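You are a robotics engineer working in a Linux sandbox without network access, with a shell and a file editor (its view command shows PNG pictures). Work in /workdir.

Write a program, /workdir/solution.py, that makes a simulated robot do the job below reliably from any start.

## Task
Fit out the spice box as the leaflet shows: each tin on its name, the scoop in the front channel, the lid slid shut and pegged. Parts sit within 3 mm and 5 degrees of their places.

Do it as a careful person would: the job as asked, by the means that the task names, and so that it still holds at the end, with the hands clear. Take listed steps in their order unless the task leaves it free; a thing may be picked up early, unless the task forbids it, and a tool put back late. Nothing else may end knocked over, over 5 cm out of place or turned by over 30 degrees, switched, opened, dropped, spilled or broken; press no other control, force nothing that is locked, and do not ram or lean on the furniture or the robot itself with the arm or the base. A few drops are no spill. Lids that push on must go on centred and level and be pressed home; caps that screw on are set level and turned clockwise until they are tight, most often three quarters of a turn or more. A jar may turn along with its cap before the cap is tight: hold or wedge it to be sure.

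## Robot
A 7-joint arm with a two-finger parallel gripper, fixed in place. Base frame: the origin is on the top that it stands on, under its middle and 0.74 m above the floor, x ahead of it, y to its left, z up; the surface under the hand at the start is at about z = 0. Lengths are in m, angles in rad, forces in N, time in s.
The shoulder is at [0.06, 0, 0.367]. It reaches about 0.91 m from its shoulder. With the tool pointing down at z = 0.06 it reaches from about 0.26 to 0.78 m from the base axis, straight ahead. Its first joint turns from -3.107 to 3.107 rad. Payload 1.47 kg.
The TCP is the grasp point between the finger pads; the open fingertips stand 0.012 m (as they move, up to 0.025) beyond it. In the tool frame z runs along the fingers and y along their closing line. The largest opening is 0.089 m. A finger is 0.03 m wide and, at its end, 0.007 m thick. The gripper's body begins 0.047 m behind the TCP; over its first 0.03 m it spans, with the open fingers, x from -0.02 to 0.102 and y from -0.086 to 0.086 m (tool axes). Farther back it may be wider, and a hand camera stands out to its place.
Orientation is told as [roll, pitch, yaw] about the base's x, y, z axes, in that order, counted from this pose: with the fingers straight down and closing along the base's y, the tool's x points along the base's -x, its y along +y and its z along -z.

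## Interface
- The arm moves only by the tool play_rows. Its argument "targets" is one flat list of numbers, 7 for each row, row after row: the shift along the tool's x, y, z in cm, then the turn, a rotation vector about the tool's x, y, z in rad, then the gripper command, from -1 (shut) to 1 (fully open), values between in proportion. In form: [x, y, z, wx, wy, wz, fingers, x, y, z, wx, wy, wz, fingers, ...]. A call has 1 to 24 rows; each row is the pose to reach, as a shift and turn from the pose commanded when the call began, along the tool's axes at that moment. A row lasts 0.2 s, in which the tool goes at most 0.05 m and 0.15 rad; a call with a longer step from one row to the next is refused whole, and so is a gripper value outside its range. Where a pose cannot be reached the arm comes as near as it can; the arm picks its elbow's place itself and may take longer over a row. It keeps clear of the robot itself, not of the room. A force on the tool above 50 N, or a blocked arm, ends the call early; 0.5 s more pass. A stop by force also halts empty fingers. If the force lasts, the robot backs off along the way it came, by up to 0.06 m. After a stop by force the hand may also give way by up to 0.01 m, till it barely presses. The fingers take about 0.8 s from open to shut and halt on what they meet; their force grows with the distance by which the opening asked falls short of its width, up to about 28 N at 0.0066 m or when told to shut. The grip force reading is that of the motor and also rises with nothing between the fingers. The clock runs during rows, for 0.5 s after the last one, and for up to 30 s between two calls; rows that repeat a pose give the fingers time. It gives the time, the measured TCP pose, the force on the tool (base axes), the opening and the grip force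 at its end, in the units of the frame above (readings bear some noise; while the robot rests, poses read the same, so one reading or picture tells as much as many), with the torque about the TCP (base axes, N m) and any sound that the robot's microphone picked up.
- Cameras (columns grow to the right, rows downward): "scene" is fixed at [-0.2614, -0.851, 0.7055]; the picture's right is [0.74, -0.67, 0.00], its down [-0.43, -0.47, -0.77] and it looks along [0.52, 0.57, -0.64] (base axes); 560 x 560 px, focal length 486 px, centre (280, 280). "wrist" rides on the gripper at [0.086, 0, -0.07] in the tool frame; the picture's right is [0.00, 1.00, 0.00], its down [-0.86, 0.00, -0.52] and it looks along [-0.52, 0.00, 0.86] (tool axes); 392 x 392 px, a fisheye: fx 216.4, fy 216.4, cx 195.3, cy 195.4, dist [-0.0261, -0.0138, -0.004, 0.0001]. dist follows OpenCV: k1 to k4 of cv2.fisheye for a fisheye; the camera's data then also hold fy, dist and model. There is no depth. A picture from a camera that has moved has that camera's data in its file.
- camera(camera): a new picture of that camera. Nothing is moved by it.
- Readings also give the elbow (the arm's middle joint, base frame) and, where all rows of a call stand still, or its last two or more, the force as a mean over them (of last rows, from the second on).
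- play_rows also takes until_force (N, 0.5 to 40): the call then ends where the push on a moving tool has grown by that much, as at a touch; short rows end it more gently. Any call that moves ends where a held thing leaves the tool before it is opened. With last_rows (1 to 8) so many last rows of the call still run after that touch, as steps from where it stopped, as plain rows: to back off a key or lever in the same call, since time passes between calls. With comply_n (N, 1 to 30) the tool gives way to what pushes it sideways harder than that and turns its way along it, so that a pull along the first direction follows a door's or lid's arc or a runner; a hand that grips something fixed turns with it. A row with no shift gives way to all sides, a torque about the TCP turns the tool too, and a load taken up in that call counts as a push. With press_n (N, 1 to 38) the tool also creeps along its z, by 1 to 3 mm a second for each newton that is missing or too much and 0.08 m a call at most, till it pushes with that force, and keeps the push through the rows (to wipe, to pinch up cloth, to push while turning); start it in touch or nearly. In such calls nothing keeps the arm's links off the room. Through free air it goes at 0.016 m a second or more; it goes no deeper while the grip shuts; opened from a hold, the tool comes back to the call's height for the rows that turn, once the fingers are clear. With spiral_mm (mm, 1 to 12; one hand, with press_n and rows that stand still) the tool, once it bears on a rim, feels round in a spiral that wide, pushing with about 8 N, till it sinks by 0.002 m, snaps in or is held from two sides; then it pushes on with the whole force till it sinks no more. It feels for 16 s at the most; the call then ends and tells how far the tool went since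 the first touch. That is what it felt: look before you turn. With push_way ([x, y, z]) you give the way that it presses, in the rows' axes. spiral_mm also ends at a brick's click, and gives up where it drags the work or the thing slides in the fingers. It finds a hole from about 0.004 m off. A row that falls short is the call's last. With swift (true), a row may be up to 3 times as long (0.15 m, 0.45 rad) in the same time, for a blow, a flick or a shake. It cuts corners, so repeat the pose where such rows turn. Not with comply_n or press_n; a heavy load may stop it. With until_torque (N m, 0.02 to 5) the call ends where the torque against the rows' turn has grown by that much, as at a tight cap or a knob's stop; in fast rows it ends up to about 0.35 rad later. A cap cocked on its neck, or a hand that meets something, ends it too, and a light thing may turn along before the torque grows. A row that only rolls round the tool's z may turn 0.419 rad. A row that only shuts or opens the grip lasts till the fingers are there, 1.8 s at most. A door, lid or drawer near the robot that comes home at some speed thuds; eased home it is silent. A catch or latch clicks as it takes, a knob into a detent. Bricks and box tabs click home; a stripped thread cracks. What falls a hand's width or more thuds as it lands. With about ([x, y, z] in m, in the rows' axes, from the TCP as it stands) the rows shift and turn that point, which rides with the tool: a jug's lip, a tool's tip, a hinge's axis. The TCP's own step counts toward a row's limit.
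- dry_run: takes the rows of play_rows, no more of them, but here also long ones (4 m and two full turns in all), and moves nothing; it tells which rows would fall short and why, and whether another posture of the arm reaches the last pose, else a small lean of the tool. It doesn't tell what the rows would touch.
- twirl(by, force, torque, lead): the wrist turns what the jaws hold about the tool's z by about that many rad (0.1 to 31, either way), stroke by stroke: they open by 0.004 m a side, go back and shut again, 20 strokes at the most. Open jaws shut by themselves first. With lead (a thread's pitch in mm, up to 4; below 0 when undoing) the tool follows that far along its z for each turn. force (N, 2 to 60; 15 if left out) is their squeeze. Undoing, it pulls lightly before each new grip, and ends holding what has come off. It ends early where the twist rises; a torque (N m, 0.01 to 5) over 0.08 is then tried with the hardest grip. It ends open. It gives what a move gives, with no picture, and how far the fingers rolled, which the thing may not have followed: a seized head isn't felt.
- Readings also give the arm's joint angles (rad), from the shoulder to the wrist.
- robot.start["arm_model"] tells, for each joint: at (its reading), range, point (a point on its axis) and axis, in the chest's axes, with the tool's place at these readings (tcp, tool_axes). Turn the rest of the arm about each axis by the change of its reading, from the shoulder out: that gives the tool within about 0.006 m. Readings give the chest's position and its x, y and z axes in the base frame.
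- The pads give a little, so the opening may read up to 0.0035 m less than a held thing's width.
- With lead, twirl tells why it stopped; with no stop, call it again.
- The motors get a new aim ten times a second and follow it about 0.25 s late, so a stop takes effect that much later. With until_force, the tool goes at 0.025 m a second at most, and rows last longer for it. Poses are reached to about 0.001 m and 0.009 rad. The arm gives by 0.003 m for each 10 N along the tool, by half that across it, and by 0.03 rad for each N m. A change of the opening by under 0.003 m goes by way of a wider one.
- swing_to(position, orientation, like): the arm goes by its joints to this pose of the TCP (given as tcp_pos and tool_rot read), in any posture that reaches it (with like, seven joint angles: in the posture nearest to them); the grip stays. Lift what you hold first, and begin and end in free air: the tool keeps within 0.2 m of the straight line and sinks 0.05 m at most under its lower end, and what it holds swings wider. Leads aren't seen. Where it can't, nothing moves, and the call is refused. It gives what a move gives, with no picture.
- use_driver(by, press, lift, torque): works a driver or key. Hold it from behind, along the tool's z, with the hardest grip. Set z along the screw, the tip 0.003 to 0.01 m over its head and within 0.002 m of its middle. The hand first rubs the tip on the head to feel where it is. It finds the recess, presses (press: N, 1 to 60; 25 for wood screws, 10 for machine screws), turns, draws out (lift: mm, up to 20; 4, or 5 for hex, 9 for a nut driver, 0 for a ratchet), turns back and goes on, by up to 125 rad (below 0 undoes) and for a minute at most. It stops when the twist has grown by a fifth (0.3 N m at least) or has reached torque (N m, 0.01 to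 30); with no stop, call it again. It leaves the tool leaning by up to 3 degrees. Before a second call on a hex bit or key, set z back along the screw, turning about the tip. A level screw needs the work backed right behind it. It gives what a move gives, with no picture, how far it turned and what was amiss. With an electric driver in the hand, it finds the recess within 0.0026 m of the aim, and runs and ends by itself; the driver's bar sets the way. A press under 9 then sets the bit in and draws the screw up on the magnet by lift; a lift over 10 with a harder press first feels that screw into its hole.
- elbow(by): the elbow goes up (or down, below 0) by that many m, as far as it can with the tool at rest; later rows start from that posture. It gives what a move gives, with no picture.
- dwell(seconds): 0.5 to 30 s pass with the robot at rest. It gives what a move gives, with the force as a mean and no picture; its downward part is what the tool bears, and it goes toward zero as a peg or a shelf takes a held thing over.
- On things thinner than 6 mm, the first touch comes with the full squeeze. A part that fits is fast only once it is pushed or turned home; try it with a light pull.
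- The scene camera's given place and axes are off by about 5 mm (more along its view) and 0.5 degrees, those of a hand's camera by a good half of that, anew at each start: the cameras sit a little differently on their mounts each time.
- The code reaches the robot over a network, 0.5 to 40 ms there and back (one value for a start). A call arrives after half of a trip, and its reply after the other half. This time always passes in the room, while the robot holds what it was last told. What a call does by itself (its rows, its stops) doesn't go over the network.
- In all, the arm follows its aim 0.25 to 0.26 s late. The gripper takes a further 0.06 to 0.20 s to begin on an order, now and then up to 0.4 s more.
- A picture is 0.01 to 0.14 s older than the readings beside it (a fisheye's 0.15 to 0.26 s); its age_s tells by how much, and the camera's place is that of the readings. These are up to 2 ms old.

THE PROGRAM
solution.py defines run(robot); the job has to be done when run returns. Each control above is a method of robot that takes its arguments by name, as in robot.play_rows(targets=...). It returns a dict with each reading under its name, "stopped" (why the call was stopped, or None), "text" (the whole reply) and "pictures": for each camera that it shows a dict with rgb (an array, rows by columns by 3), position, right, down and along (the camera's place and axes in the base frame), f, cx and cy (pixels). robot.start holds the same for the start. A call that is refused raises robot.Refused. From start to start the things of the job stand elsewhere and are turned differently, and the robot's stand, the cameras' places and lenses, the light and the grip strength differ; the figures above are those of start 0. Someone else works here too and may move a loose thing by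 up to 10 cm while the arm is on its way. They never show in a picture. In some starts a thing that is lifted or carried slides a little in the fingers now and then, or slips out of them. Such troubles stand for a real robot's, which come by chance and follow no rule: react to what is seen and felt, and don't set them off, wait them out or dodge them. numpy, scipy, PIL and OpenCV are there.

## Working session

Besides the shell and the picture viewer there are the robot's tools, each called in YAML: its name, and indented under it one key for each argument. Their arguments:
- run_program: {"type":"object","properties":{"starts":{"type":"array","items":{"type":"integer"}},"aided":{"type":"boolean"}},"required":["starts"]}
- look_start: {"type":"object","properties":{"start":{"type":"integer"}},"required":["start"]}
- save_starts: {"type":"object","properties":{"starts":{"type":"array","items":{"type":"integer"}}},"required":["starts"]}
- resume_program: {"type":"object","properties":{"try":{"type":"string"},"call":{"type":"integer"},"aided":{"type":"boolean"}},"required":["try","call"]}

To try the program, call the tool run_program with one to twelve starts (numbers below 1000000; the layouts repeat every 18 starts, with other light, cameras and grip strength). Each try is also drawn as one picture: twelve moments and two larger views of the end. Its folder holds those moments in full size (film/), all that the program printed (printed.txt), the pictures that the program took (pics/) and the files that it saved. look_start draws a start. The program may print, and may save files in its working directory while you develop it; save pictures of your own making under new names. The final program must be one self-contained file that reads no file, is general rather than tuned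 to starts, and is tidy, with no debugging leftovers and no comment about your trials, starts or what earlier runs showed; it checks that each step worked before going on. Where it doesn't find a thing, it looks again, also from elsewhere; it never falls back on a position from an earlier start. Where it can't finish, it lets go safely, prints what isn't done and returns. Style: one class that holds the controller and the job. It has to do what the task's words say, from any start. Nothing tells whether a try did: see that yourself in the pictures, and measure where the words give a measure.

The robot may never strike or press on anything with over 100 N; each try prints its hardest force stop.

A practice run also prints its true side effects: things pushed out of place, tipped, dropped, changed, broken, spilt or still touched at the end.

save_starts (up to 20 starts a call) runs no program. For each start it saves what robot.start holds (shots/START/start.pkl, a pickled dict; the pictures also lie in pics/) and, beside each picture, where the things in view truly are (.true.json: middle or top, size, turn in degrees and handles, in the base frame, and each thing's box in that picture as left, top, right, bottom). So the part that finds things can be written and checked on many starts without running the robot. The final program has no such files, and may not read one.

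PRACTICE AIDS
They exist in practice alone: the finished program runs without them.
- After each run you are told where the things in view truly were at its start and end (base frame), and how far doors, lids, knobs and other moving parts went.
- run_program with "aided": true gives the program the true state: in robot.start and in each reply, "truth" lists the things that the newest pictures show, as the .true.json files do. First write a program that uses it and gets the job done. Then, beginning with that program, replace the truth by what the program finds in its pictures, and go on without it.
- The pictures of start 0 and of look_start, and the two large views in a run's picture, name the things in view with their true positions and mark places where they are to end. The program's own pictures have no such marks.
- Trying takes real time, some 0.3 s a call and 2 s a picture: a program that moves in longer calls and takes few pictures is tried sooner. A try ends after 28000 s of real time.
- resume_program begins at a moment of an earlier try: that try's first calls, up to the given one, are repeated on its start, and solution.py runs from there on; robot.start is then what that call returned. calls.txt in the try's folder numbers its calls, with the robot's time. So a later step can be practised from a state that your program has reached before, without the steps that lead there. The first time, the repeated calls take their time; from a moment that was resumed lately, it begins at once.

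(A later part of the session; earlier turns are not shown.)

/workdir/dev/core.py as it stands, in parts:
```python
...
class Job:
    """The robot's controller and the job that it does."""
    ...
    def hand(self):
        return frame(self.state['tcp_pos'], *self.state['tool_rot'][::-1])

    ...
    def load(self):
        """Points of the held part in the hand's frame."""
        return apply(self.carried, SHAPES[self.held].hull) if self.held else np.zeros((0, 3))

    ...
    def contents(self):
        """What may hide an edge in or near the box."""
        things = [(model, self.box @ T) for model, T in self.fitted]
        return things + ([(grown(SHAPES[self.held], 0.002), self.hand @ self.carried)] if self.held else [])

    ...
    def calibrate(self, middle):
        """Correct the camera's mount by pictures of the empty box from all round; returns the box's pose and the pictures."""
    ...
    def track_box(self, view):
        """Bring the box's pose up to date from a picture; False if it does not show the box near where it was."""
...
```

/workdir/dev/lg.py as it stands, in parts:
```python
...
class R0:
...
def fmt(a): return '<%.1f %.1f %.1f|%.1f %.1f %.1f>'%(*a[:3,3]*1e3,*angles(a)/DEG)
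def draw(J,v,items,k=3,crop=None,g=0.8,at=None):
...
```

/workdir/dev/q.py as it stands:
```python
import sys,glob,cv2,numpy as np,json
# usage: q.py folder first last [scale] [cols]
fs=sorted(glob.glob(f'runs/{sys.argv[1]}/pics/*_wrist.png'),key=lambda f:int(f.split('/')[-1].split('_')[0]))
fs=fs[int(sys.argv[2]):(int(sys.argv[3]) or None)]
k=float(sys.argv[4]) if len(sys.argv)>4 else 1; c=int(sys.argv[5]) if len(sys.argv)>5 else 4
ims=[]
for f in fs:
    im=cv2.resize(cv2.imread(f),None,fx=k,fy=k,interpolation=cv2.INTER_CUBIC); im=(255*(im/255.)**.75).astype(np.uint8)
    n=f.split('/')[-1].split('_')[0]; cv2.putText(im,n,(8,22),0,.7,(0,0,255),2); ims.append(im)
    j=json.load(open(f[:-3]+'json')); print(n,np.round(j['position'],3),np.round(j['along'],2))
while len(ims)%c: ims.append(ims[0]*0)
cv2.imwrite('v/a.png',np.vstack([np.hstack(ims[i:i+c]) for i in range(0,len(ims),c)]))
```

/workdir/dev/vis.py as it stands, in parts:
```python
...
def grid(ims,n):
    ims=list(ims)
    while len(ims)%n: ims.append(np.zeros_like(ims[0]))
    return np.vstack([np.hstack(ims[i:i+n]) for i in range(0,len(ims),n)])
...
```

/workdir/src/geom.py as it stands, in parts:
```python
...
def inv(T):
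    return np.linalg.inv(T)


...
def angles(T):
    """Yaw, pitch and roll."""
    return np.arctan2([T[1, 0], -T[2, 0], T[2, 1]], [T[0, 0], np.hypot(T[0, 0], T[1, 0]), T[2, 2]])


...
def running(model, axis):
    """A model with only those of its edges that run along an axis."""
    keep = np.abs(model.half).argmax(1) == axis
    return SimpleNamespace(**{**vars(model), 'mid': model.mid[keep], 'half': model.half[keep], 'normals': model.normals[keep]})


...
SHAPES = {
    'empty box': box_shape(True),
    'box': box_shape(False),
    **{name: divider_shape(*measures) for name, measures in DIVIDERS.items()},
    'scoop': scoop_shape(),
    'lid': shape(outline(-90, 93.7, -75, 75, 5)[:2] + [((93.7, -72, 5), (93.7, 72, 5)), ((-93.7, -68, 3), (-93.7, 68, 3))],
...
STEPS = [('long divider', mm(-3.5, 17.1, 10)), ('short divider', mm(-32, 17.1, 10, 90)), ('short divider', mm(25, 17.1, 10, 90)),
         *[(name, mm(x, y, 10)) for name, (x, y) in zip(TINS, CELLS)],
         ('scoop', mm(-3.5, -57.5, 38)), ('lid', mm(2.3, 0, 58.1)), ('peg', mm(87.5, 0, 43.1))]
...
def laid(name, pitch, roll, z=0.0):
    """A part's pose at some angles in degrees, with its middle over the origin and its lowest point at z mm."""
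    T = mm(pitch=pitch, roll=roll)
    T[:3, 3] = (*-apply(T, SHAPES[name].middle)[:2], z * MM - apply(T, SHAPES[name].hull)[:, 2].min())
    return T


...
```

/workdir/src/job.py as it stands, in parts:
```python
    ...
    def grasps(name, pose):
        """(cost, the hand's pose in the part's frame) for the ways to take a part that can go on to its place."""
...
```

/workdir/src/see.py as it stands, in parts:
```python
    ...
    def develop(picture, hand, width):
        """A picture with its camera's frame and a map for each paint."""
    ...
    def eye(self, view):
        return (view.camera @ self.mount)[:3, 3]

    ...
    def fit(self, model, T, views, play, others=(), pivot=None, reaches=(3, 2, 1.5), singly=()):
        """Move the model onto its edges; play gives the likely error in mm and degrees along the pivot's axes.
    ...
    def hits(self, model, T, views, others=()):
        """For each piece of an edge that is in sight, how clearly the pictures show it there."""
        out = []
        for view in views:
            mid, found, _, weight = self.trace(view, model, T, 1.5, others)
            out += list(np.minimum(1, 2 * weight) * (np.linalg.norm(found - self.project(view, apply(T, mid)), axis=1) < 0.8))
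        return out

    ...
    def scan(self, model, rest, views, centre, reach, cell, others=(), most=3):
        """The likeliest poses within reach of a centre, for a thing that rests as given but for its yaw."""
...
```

View /workdir/v/a.png

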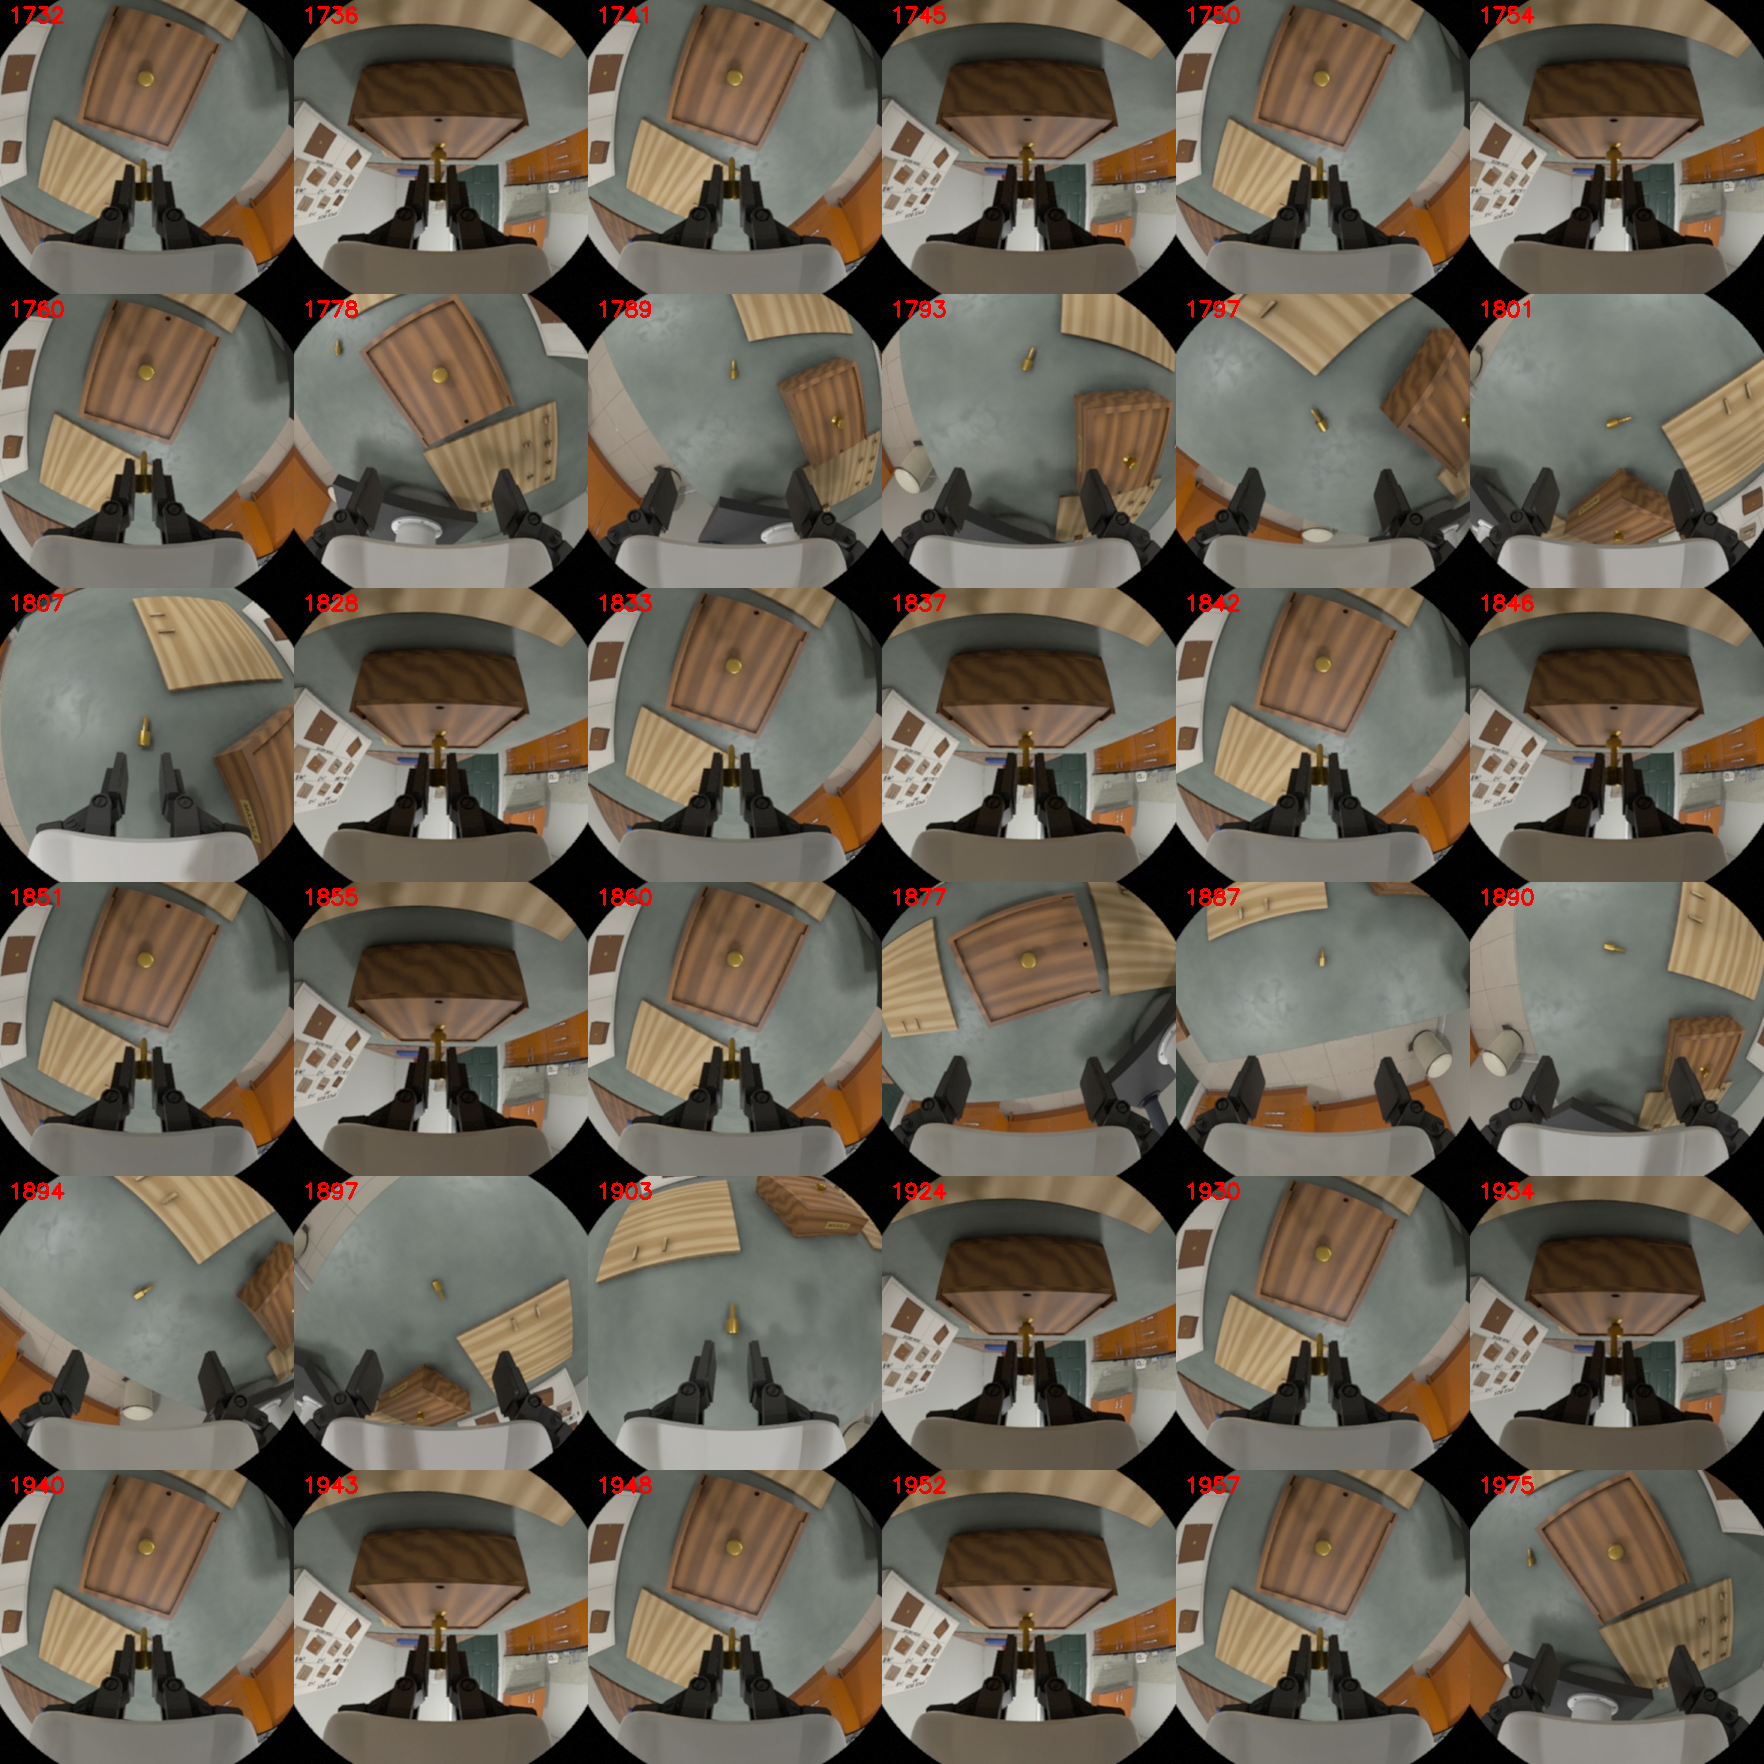

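View /workdir/runs/067_start127/film.png

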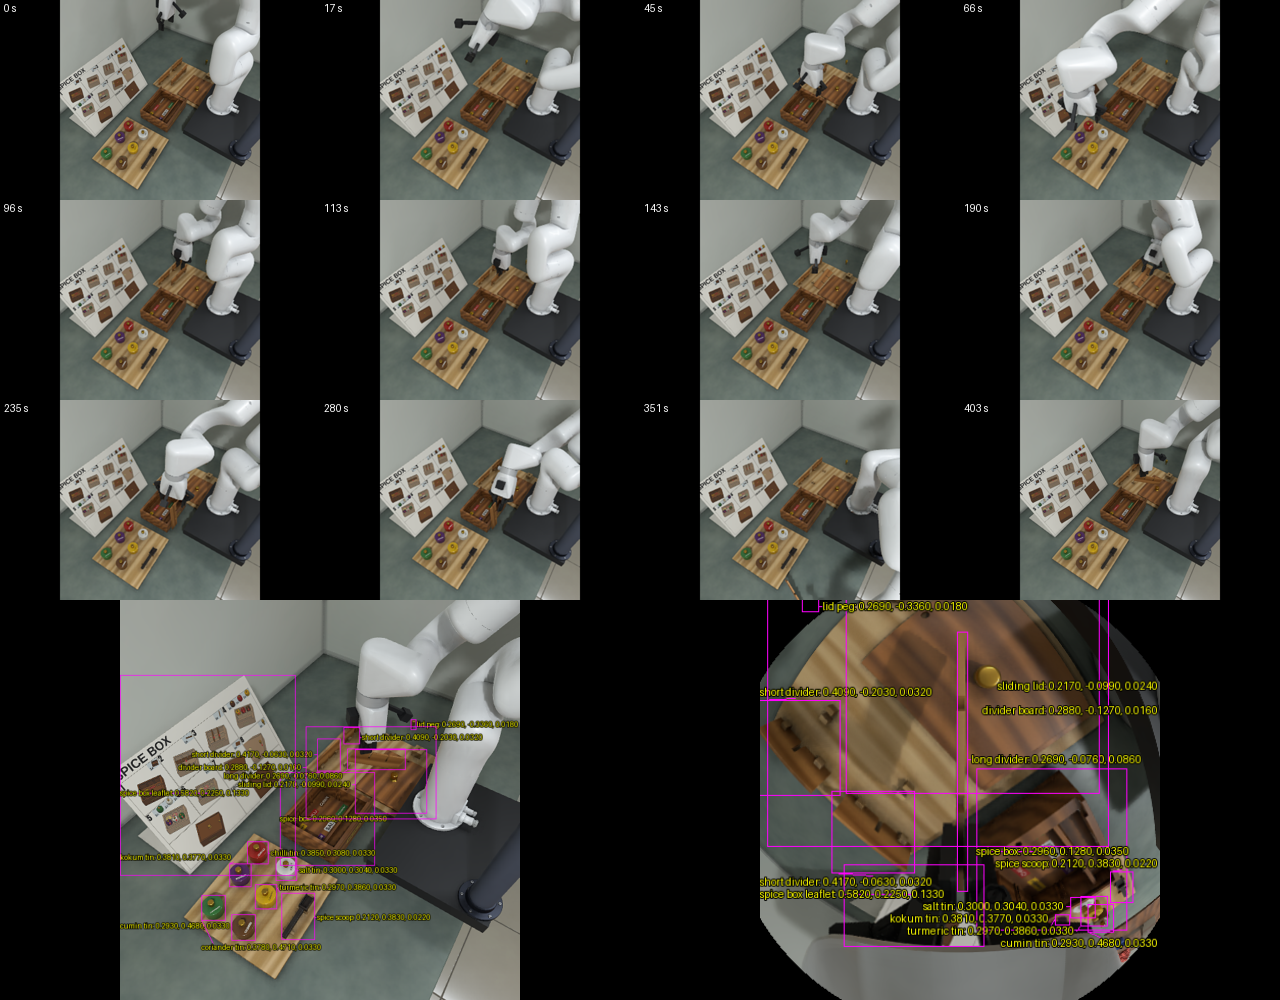

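```bash
cd /workdir; sed -n 1,135p src/see.py; cat dev/lg.py; cat runs/067_start132/pics/1736_wrist.json
```

```text
    # ---------------------------------------------------------------- pictures

    @staticmethod
    def develop(picture, hand, width):
        """A picture with its camera's frame and a map for each paint."""
        rgb = picture['rgb'].astype(np.float32)
        log = np.log(cv2.GaussianBlur(rgb, (0, 0), 0.6) + 6)
        hue = np.stack([log[..., 0] - log[..., 1], log[..., 1] - log[..., 2], log.mean(2)], 2)
        hue -= np.median(hue[350:385, 120:270], axis=(0, 1))
        apart = (hue[:, :, None] - np.array(list(PAINTS.values()), np.float32)) / (0.06, 0.12, 0.45)
        label = (apart ** 2).sum(3).argmin(2)
        gx, gy = (cv2.Sobel(log, -1, *way) / 8 for way in ((1, 0), (0, 1)))
        grain = np.dstack([(gx ** 2 - gy ** 2).sum(2), (2 * gx * gy).sum(2)]) / ((gx ** 2 + gy ** 2).sum(2, keepdims=True) + 0.08 ** 2)
        camera = np.eye(4)
        u, _, v = np.linalg.svd(np.array([picture['right'], picture['down'], picture['along']]).T)
        camera[:3, :3], camera[:3, 3] = u @ v, picture['position']
        return SimpleNamespace(
            rgb=rgb, hue=hue, grain=cv2.GaussianBlur(grain, (0, 0), 0.8), camera=camera, hand=hand, width=width, dist=picture['dist'],
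            focal=np.array([picture['f'], picture.get('fy', picture['f'])]), centre=np.array([picture['cx'], picture['cy']]),
            paint={name: cv2.GaussianBlur((label == k).astype(np.float32), (0, 0), 0.6) for k, name in enumerate(PAINTS)})

    def eye(self, view):
        return (view.camera @ self.mount)[:3, 3]

    def project(self, view, points, mount=None):
        c = apply(inv(view.camera @ (self.mount if mount is None else mount)), points)
        r = np.hypot(c[..., 0], c[..., 1]) + 1e-9
        a = np.arctan2(r, c[..., 2])
        bent = a * np.polyval([*view.dist[::-1], 1], np.minimum(a, 1.3) ** 2)
        return view.centre + view.focal * c[..., :2] * (bent / r)[..., None]

    @staticmethod
    def sample(image, pixels, how=cv2.INTER_LINEAR):
        flat = pixels.reshape(len(pixels), -1, 2).astype(np.float32)
        values = cv2.remap(image, flat[..., 0], flat[..., 1], how)
        return values.reshape(pixels.shape[:-1] + image.shape[2:])

    @staticmethod
    def hidden(eye, points, blocks, drums=()):
        """Which points lie behind the blocks or drums, as seen from the eye."""
        ray = np.ascontiguousarray((points - eye).reshape(-1, 3).T)
        ray[np.abs(ray) < 1e-9] = 1e-9
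        cuts = (np.reshape(blocks, (-1, 2, 3)) - eye)[..., None] / ray
        enter, leave = np.minimum(cuts[:, 0], cuts[:, 1]).max(1), np.maximum(cuts[:, 0], cuts[:, 1]).min(1)
        out = ((enter < leave) & (leave > 0) & (enter < 0.996)).any(0)
        for r, z0, z1 in drums:
            a, b = (z0 - eye[2]) / ray[2], (z1 - eye[2]) / ray[2]
            level = ray[0] ** 2 + ray[1] ** 2
            nearest = -(eye[:2] @ ray[:2]) / level
            chord = np.sqrt(np.maximum(nearest ** 2 - (eye[:2] @ eye[:2] - (0.96 * r) ** 2) / level, 0))
            enter, leave = np.maximum(np.minimum(a, b), nearest - chord), np.minimum(np.maximum(a, b), nearest + chord)
            out |= (enter < leave) & (leave > 0) & (enter < 0.996)
        return out.reshape(points.shape[:-1])

    def in_sight(self, view, points, others=()):
        """Which points are in the picture and not behind the hand, the robot's plate or the other things."""
        eye, pixels = self.eye(view), self.project(view, points)
        seen = (np.abs(pixels - 195.5).max(-1) < 190) & (np.linalg.norm(pixels - 195.5, axis=-1) < 208)
        w = view.width / 2
        hand = [((-0.017, w + 0.0003, -0.03), (0.017, w + 0.012, 0.06)), ((-0.017, -w - 0.012, -0.03), (0.017, -w - 0.0003, 0.06)),
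                ((-0.018, w + 0.003, -0.002), (0.018, w + 0.025, 0.06)), ((-0.018, -w - 0.025, -0.002), (0.018, -w - 0.003, 0.06)),
                ((-0.03, -0.09, 0.04), (0.03, 0.09, 0.2))]
        for T, blocks, drums in [(view.hand, np.array(hand), ()), (np.eye(4), [PLATE], ())] + [(T, s.blocks, s.drums) for s, T in others]:
            seen &= ~self.hidden(local(T, eye), local(T, points), blocks, drums)
        return seen

    def backed(self, view, points, others):
        """Which points are seen against one of the other things, so that their paint tells nothing."""
        eye, out = self.eye(view), np.zeros(points.shape[:-1], bool)
        for model, T in others:
            out |= self.hidden(local(T, eye), local(T, eye + 2 * (points - eye)), model.blocks, model.drums)
        return out

    def edges(self, model, eye):
        """Middles and half spans of the edge pieces that the thing turns to an eye, in its own frame."""
        sight = (eye - model.middle) / np.linalg.norm(eye - model.middle)
        shown = model.normals @ sight >= 0.62 * np.abs(model.normals).sum(1)
        mid, half = [model.mid[shown]], [model.half[shown]]
        for r, z0, z1 in model.drums:
            if np.hypot(*eye[:2]) > 1.2 * r + 0.3 * abs(eye[2] - z1):
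                for side in (-1, 1):
                    a = np.arctan2(eye[1], eye[0]) + side * np.arccos(r / np.hypot(*eye[:2]))
                    mid.append(lattice([r * np.cos(a)], [r * np.sin(a)], np.linspace(z0, z1, 7)[1::2]))
                    half.append(np.tile((0, 0, (z1 - z0) / 7), (3, 1)))
        mid, half = np.vstack(mid), np.vstack(half)
        free = ~self.hidden(eye, mid, model.blocks, model.drums)
        return mid[free], half[free]

    def beside(self, model, points, eye):
        """Those of the points that an eye sees clear of the thing's outline."""
        body = grown(model, 0.0025)
        return points[~self.hidden(eye, eye + 2 * (points - eye), body.blocks, body.drums)]

    def trace(self, view, model, T, reach, others):
        """Look for the model's edges within reach pixels: points, pixels found, normals and weights."""
        mid, half = self.edges(model, local(T, self.eye(view)))
        span = apply(T, mid[:, None] + half[:, None] * np.linspace(-1, 1, 7)[:, None])
        line = self.project(view, span)
        along = line[:, -1] - line[:, 0]
        keep = self.in_sight(view, span[:, ::3], others).all(1) & (np.linalg.norm(along, axis=1) > 0.3)
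        mid, line, along = mid[keep], line[keep], along[keep]
        if not len(mid):
            return mid, np.zeros((0, 2)), np.zeros((0, 2)), np.zeros(0)
        normal = along[:, ::-1] * (-1, 1) / np.linalg.norm(along, axis=1)[:, None]
        s = np.arange(-reach - 1.75, reach + 1.76, 0.25)
        profile = self.sample(view.rgb, line[:, :, None] + normal[:, None, None] * s[:, None], cv2.INTER_CUBIC).mean(1)
        slope = 4 * np.linalg.norm(gaussian_filter1d(profile, 2.4, axis=1, order=1), axis=2)[:, 6:-6]
        before, at, after, s = slope[:, :-2], slope[:, 1:-1], slope[:, 2:], s[7:-7]
        merit = np.where((at >= before) & (at > after), np.sqrt(at) * np.exp(-0.5 * (s / reach) ** 2), 0)
        i, k = np.arange(len(mid)), merit.argmax(1)
        before, at, after = before[i, k], at[i, k], after[i, k]
        offset = s[k] + np.clip(0.125 * (before - after) / (before - 2 * at + after - 1e-9), -0.25, 0.25)
        weight = np.where(merit[i, k] > 0, np.clip((at - 1.5) / 6, 0, 1), 0)
        return mid, line[:, 3] + normal * offset[:, None], normal, weight

    def fit(self, model, T, views, play, others=(), pivot=None, reaches=(3, 2, 1.5), singly=()):
        """Move the model onto its edges; play gives the likely error in mm and degrees along the pivot's axes.

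        Given the poses that each view shows singly, the camera's mount is corrected until they agree.
        """
        pivot = T if pivot is None else pivot
        scale = np.r_[play, np.array([4, 4, 7, 0.4, 0.4, 0.4]) * bool(singly)] * np.tile(np.repeat([MM, DEG], 3), 2)
        free = np.flatnonzero(scale)
        mount, x = self.mount, np.zeros(12)

        def placed(x):
            return pivot @ twist((x * scale)[:6]) @ inv(pivot) @ T, mount @ twist((x * scale)[6:])

        def misses(x):
            pose, camera = placed(x)
            return np.concatenate([((self.project(v, apply(pose, mid), camera) - found) * normal).sum(1)
                                   for v, (mid, found, normal, _) in zip(views, traces)])

        for reach in reaches:
            traces = [self.trace(v, model, pose, reach, others) for v, pose in zip(views, singly or [placed(x)[0]] * len(views))]
import sys; sys.path.insert(0,'/workdir/dev')
import pickle
from vis import grid, gam
exec(open('/workdir/dev/core.py').read())
class R0:
    Refused=KeyError; start={}
def loadrun(d):
    L=pickle.load(open(f'/workdir/runs/{d}/log.pkl','rb')); J=Job(R0())
    return J,L
def view(J,L,i):
    l=L[i]; J.mount=L[min(i+1,len(L)-1)]['mount']; return J.develop(l['pic'],l['hand'],l['width'])
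def tpose(t): return frame([*t['centre'][:2],t['foot_top_z'][0]],np.radians(t['yaw']))
def fmt(a): return '<%.1f %.1f %.1f|%.1f %.1f %.1f>'%(*a[:3,3]*1e3,*angles(a)/DEG)
def draw(J,v,items,k=3,crop=None,g=0.8,at=None):
    im=gam(cv2.resize(v.rgb[:,:,::-1],None,fx=k,fy=k,interpolation=cv2.INTER_CUBIC).clip(0,255),g).copy()
    for m,T in items:
        mid,half=J.edges(m,apply(inv(T),J.eye(v))); ok=J.in_sight(v,apply(T,mid))
        for p,o in zip((J.project(v,apply(T,mid))+.5)*k-.5,ok): cv2.circle(im,(int(p[0]*8),int(p[1]*8)),8,(0,255,0) if o else (0,0,255),-1,cv2.LINE_AA,3)
    if crop:
        c=((J.project(v,apply(items[0][1],items[0][0].mid)).mean(0) if at is None else np.array(at))*k).astype(int); im=cv2.copyMakeBorder(im,*[2000]*4,0); im=im[c[1]+2000-crop:c[1]+2000+crop,c[0]+2000-crop:c[0]+2000+crop]
    return im
{"position": [0.2693, -0.0937, 0.1164], "right": [-0.767, 0.6416, 0.0047], "down": [0.1561, 0.1796, 0.9713], "along": [0.6223, 0.7457, -0.2379], "f": 216.4, "cx": 195.3, "cy": 195.4, "fy": 216.4, "dist": [-0.0261, -0.0138, -0.004, 0.0001], "model": "fisheye", "age_s": 0.242}
```

```bash
cd /workdir; rm -f v/a.png; python dev/q.py 067_start127 12 0 0.9 5; sed -n 95,190p runs/067_start127/calls.txt | awk '{printf "%s:%s:%s ", $1,$2,substr($4,1,4)}'; grep -n "def landings" -A32 src/geom.py; grep -n "def on_end" -A4 src/geom.py
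```

```text
057 [ 0.297 -0.197  0.331] [-0.06  0.51 -0.86]
062 [ 0.352 -0.096  0.329] [-0.47 -0.23 -0.85]
066 [ 0.312 -0.163  0.221] [ 0.02  0.52 -0.86]
073 [ 0.348 -0.218  0.19 ] [ 0.02  0.52 -0.86]
101 [0.306 0.102 0.291] [-0.21  0.47 -0.86]
105 [ 0.358 -0.118  0.311] [-0.22  0.47 -0.86]
109 [ 0.371 -0.1    0.241] [-0.5   0.16 -0.85]
112 [ 0.387 -0.192  0.211] [-0.2   0.47 -0.86]
116 [ 0.436 -0.035  0.211] [-0.44 -0.27 -0.86]
157 [0.3   0.179 0.275] [-0.52  0.02 -0.85]
161 [0.217 0.255 0.275] [ 0.07 -0.51 -0.86]
176 [0.301 0.101 0.29 ] [-0.12  0.5  -0.86]
179 [0.298 0.18  0.274] [-0.52  0.02 -0.85]
182 [0.218 0.256 0.276] [ 0.07 -0.52 -0.85]
292 [ 0.235 -0.112  0.221] [ 0.36  0.37 -0.86]
95:143.8:came 96:170.3:dry_ 97:174.7:play 98:177.3:play 99:177.3:dry_ 100:179.8:play 101:182.9:play 102:183.8:play 103:184.9:play 104:186.6:play 105:187.5:play 106:188.8:play 107:189.7:play 108:190.7:play 109:191.4:play 110:192.5:dry_ 111:192.6:dry_ 112:195.5:play 113:199.8:play 114:204.3:play 115:207.0:play 116:207.9:play 117:208.6:play 118:210.5:play 119:211.4:play 120:212.6:play 121:213.5:play 122:214.6:play 123:215.6:play 124:216.7:play 125:217.4:play 126:217.5:dry_ 127:219.9:play 128:221.0:play 129:222.2:dwel 130:222.2:came 131:225.9:play 132:227.1:elbo 133:228.2:dwel 134:228.2:came 135:234.5:dry_ 136:239.1:play 137:241.6:play 138:242.3:play 139:243.4:play 140:244.1:play 141:244.2:dry_ 142:245.9:play 143:247.4:play 144:248.4:elbo 145:249.1:play 146:250.2:dwel 147:250.2:came 148:253.4:play 149:254.5:dwel 150:254.5:came 151:258.3:play 152:259.4:dwel 153:259.5:came 154:265.4:dry_ 155:270.0:play 156:272.5:play 157:276.7:play 158:276.7:dry_ 159:279.2:play 160:280.3:play 161:281.4:play 162:282.5:play 163:283.7:play 164:284.8:play 165:285.9:play 166:288.6:play 167:289.5:play 168:290.7:play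 169:291.6:play 170:292.9:play 171:293.8:play 172:294.7:play 173:295.5:play 174:297.2:dry_ 175:297.3:dry_ 176:297.3:dry_ 177:297.4:dry_ 178:297.4:dry_ 179:297.5:dry_ 180:297.6:dry_ 181:297.6:dry_ 182:297.6:dry_ 183:300.4:play 184:305.0:play 185:309.7:play 186:314.3:play 187:318.8:play 188:322.1:play 189:323.0:play 190:325.0:dry_ 319:def landings(name):
320-    """The costs and the poses of the ways to let a part go on the table; a cost tells the work that is left after it.
321-
322-    A divider that stands on end leans on a wall of the box, which is taken to begin at x = 0.
323-    """
324-    kind = KINDS[name]
325-    if kind == 'divider':
326-        ways = [(0, laid(name, 0, 0))] + [(10, laid(name, 0, side * roll)) for roll in (70, 90, 110, 180) for side in (-1, 1)]
327-        lean = 7 if name == 'long divider' else 12
328-        ways += [(4, mm(-2.5 - 69 * np.tan(lean * DEG), 0, 0.5, pitch=lean) @ mm(yaw=yaw) @ laid(name, pitch, 0)) for pitch in (-90, 90) for yaw in (-90, 90)]
329-    elif kind == 'scoop':
330-        rolls = {0: 0, 20: 0.4, 40: 1, 90: 6, 105: 6.5, 115: 7, 180: 13}
331-        ways = [(cost + pitch / 25, laid(name, pitch, sign * roll)) for roll, cost in rolls.items() for sign in (-1, 1) for pitch in (0, 10, 20)]
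332-    else:
333-        tilts = {'tin': {0: 0, 12: 0.3, 24: 0.6, 36: 1.2, 75: 6.5, 90: 6, 105: 6.5, 136: 12}, 'lid': {0: 0},
334-                 'peg': {60: 1, 75: 0.4, 90: 0, 105: 0.4, 120: 1}}[kind]
335-        ways = [(cost, laid(name, tilt, 0) @ mm(yaw=yaw)) for tilt, cost in tilts.items() for yaw in range(0, 360 if tilt else 1, 15)]
336-    return tuple(map(np.array, zip(*ways)))
337-
338-
339-def wedged(name, cell):
340-    """Poses in the box's frame of a tin that has fallen into a cell, each centred between the cell's walls."""
341-    for yaw, askew, tilt in product(range(0, 360, 90), (-12, 0, 12), (15, 30, 46, 56, 65, 78, 90, 104, 136, 170)):
342-        T = mm(yaw=yaw + askew) @ laid(name, tilt, 0, 10)
343-        sunk = np.array([p for p in apply(T, SHAPES[name].hull) if p[2] < 0.054])
344-        yield mm(*cell) @ frame((sunk.min(0) + sunk.max(0)) * (-0.5, -0.5, 0)) @ T
345-
346-
347-def on_end(name, T):
348-    return KINDS[name] == 'divider' and abs(T[2, 0]) > 0.9
349-
350-
351-def grip(T, width, wide, held=None):
347:def on_end(name, T):
348-    return KINDS[name] == 'divider' and abs(T[2, 0]) > 0.9
349-
350-
351-def grip(T, width, wide, held=None):
```

View /workdir/v/a.png

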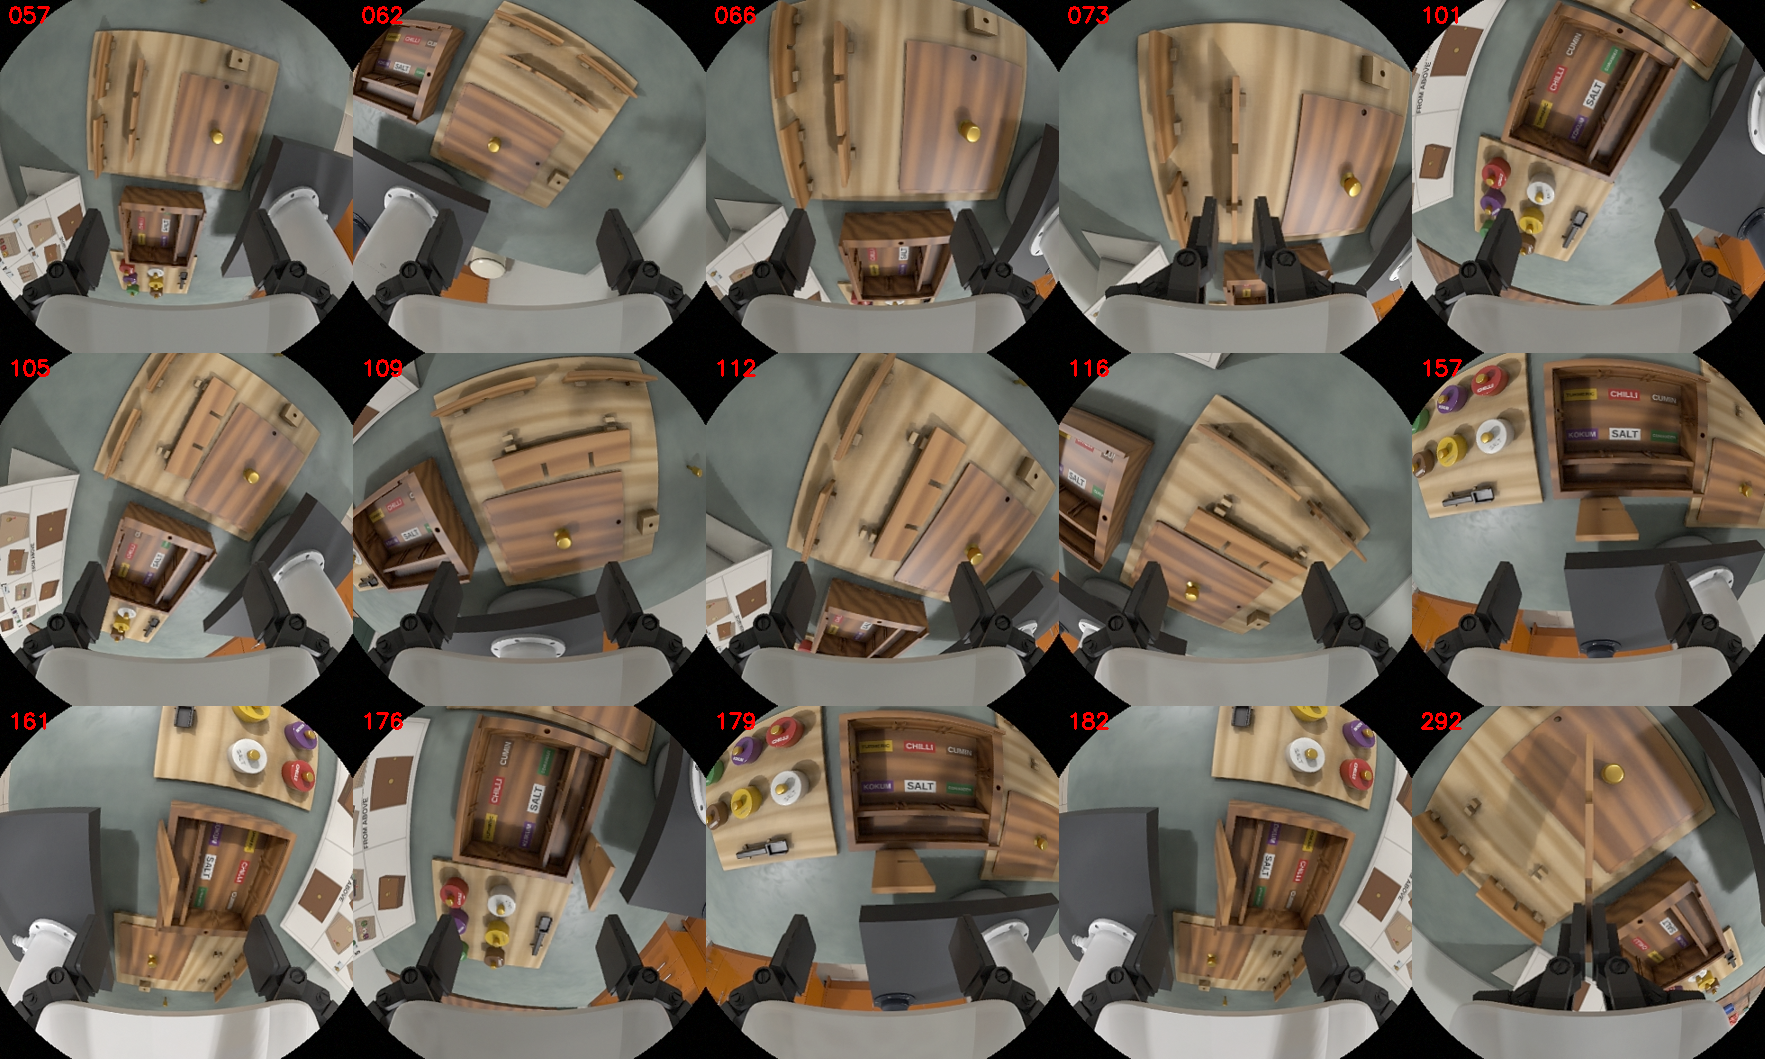

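```bash
cd /workdir; cat > dev/fr.py <<'E'
exec(open('/workdir/dev/lg.py').read())
import json,glob
def pics(run): return sorted(int(f.split('/')[-1].split('_')[0]) for f in glob.glob(f'/workdir/runs/{run}/pics/*_wrist.png'))
def raw(run,n):
    f=f'/workdir/runs/{run}/pics/{n:03d}_wrist'; j=json.load(open(f+'.json')); j['rgb']=cv2.imread(f+'.png')[:,:,::-1].copy(); return j
CAM=np.eye(4); CAM[:3,:3]=np.array([[0,1,0],[-.856,0,-.517],[-.517,0,.856]]).T; CAM[:3,3]=(0.086,0,-0.07)
F=np.diag([-1.,1,-1,1])
def fview(J,run,n,width=0.0888):
    j=raw(run,n); v=J.develop(j,np.eye(4),width); v.hand=v.camera@inv(CAM)@F; return v
E
cat > dev/t132.py <<'E'
exec(open('/workdir/dev/fr.py').read())
run='067_start132'; J=Job(R0()); P=pics(run); print(P[:14])
views=[fview(J,run,n) for n in P[1:12]]
for n,v in zip(P[1:],views): print(n,fmt(v.hand))
model=SHAPES['empty box']
g=J.scan(model,np.eye(4),views[:4],(0.36,0),0.6,0.004,[],most=1)[0][1]; mid=g[:3,3]+(0,0,.04)
it=iter(views[4:9]); J.look_at=lambda *a,**k: next(it)
J.box,_=J.calibrate(mid); print(fmt(J.box),fmt(J.mount))
J.fitted=[(SHAPES[n],p) for n,p in STEPS[:-1]]
J.held='peg'; grasp=Job.grasps('peg',laid('peg',90,0))[0][1]; J.gripped=J.carried=inv(grasp)
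ims=[]
for n in (1732,1736,1828,1924):
    v=fview(J,run,n,0.012); J.state={'tcp_pos':v.hand[:3,3],'tool_rot':angles(v.hand)[::-1]}
    b=J.box; ok=J.track_box(v); m=SHAPES['box']
    T=J.fit(m,b,[v],(3,3,0,0,0,2),J.contents(),reaches=(4,3,2,1.5))
    print(n,ok,fmt(J.box),fmt(T),[(sum(h),len(h)) for h in (J.hits(running(m,a),T,[v],J.contents()) for a in (0,1))],[(sum(h),len(h)) for h in (J.hits(running(m,a),b,[v],J.contents()) for a in (0,1))])
    ims.append(draw(J,v,[(m,T)],k=2.4))
cv2.imwrite('v/a.png',grid(ims[:2],2))
E
rm -f v/a.png; python dev/t132.py; grep -n "def hits" -A14 src/see.py; grep -n "def box_shape" -A26 src/geom.py; cat build.sh
```

```text
[0, 8, 13, 17, 22, 27, 31, 34, 39, 44, 49, 53, 58, 63]
8 <226.0 286.1 360.4|-120.0 25.3 -0.2>
13 <371.1 114.2 360.1|-160.0 26.0 0.0>
17 <371.8 -113.1 359.7|160.0 25.6 -0.1>
22 <226.2 -285.5 359.9|119.7 25.9 -0.1>
27 <415.8 105.8 200.6|72.1 -0.2 -0.2>
31 <407.6 70.2 162.3|141.6 0.0 0.2>
34 <357.2 63.2 240.9|-168.3 0.2 0.0>
39 <382.9 32.3 160.3|-118.3 0.1 0.1>
44 <391.1 88.2 199.7|-48.0 0.0 0.0>
49 <250.8 -148.9 261.8|83.8 0.2 0.0>
53 <234.1 -168.7 258.8|-166.3 -0.0 -0.1>
<404.1 67.7 0.0|-141.1 -0.0 0.0> <1.7 -0.7 -3.2|-0.4 0.3 -0.1>
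1732 True <404.2 67.4 0.0|-129.9 -0.0 0.0> <404.2 67.8 0.0|-140.3 -0.0 0.0> [(np.float32(17.002972), 57), (np.float32(8.179896), 28)] [(np.float32(14.90333), 57), (np.float32(6.033599), 29)]
1736 False <404.2 67.4 0.0|-129.9 -0.0 0.0> <403.7 67.3 0.0|-129.9 -0.0 0.0> [(np.float32(57.0), 58), (np.float32(9.304184), 18)] [(np.float32(58.0), 58), (np.float32(10.178198), 18)]
1828 False <404.2 67.4 0.0|-129.9 -0.0 0.0> <404.1 67.7 0.0|-129.9 -0.0 0.0> [(np.float32(57.0), 58), (np.float32(6.0998197), 18)] [(np.float32(57.0), 58), (np.float32(5.651011), 18)]
1924 False <404.2 67.4 0.0|-129.9 -0.0 0.0> <403.7 67.2 0.0|-129.9 -0.0 0.0> [(np.float32(57.0), 58), (np.float32(8.772606), 19)] [(np.float32(57.0), 58), (np.float32(9.911201), 19)]
145:    def hits(self, model, T, views, others=()):
146-        """For each piece of an edge that is in sight, how clearly the pictures show it there."""
147-        out = []
148-        for view in views:
149-            mid, found, _, weight = self.trace(view, model, T, 1.5, others)
150-            out += list(np.minimum(1, 2 * weight) * (np.linalg.norm(found - self.project(view, apply(T, mid)), axis=1) < 0.8))
151-        return out
152-
153-    def support(self, model, T, views, others=()):
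154-        """How well the pictures bear a pose out, by edges and by paints, each from 0 to 1."""
155-        hits, shares = self.hits(model, T, views, others), []
156-        for points, paints, sign in model.spots:
157-            values = []
158-            for view in views:
159-                world = apply(T, points if sign > 0 else self.beside(model, points, local(T, self.eye(view))))
166:def box_shape(empty):
167-    lines = outline(-95.5, 95.5, -80.5, 80.5, 69)[:3] + outline(-86.6, 77, -71.6, 71.6, 69)[:3]
168-    lines += [((x, -68, 58.1), (x, 68, 58.1)) for x in (79.5, 95.5)]
169-    lines += [((-80, y, 54.2), (75, y, 54.2)) for y in (-37.5, -43.4)]
170-    inside = [(lattice((-70, -25, 25, 70), (-76, 76), (69,)), 'wood'),
171-              (lattice((-91, 88), (-55, -20, 20, 55), (58,)), 'wood')]
172-    if empty:
173-        for (x, y), paint in zip(CELLS, TINS.values()):
174-            if paint != 'wood':
175-                lines += outline(x - 21, x + 21, y - 8, y + 8, 10.7)
176-                inside.append((lattice((x - 15, x, x + 15), (y - 4, y + 4), (11,)), paint + ' brass' * (paint == 'yellow')))
177-    walls = [((-95, 72, 0), (95, 80, 68.5)), ((-95, -80, 0), (95, -72, 68.5)), ((-95, -80, 0), (-87, 80, 68.5)),
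178-             ((80, -80, 0), (95, 80, 57.5)), ((-87, -43, 0), (80, -38, 53.5)), ((-87, -72, 0), (80, -43, 37.5)),
179-             ((-95, -80, 0), (95, 80, 9.5))]
180-    return shape(lines, [(3.5, 58.1, 87.5)], walls, inside=inside, step=12)
181-
182-
183-def running(model, axis):
184-    """A model with only those of its edges that run along an axis."""
185-    keep = np.abs(model.half).argmax(1) == axis
186-    return SimpleNamespace(**{**vars(model), 'mid': model.mid[keep], 'half': model.half[keep], 'normals': model.normals[keep]})
187-
188-
189-def grown(model, by):
190-    """A model's body with a margin all round."""
191-    return SimpleNamespace(blocks=[(low - by, high + by) for low, high in model.blocks], drums=[drum + (by, -by, by) for drum in model.drums])
192-
#!/bin/bash
cd /workdir
{ cat src/geom.py; printf '\n\nclass Job:\n    """The robot'"'"'s controller and the job that it does."""\n\n'; cat src/arm.py; echo; cat src/see.py; echo; cat src/find.py; echo; cat src/job.py; } > dev/core.py
{ cat dev/core.py dev/devrun.py; echo "$1"; } > solution.py
python -m py_compile solution.py
```

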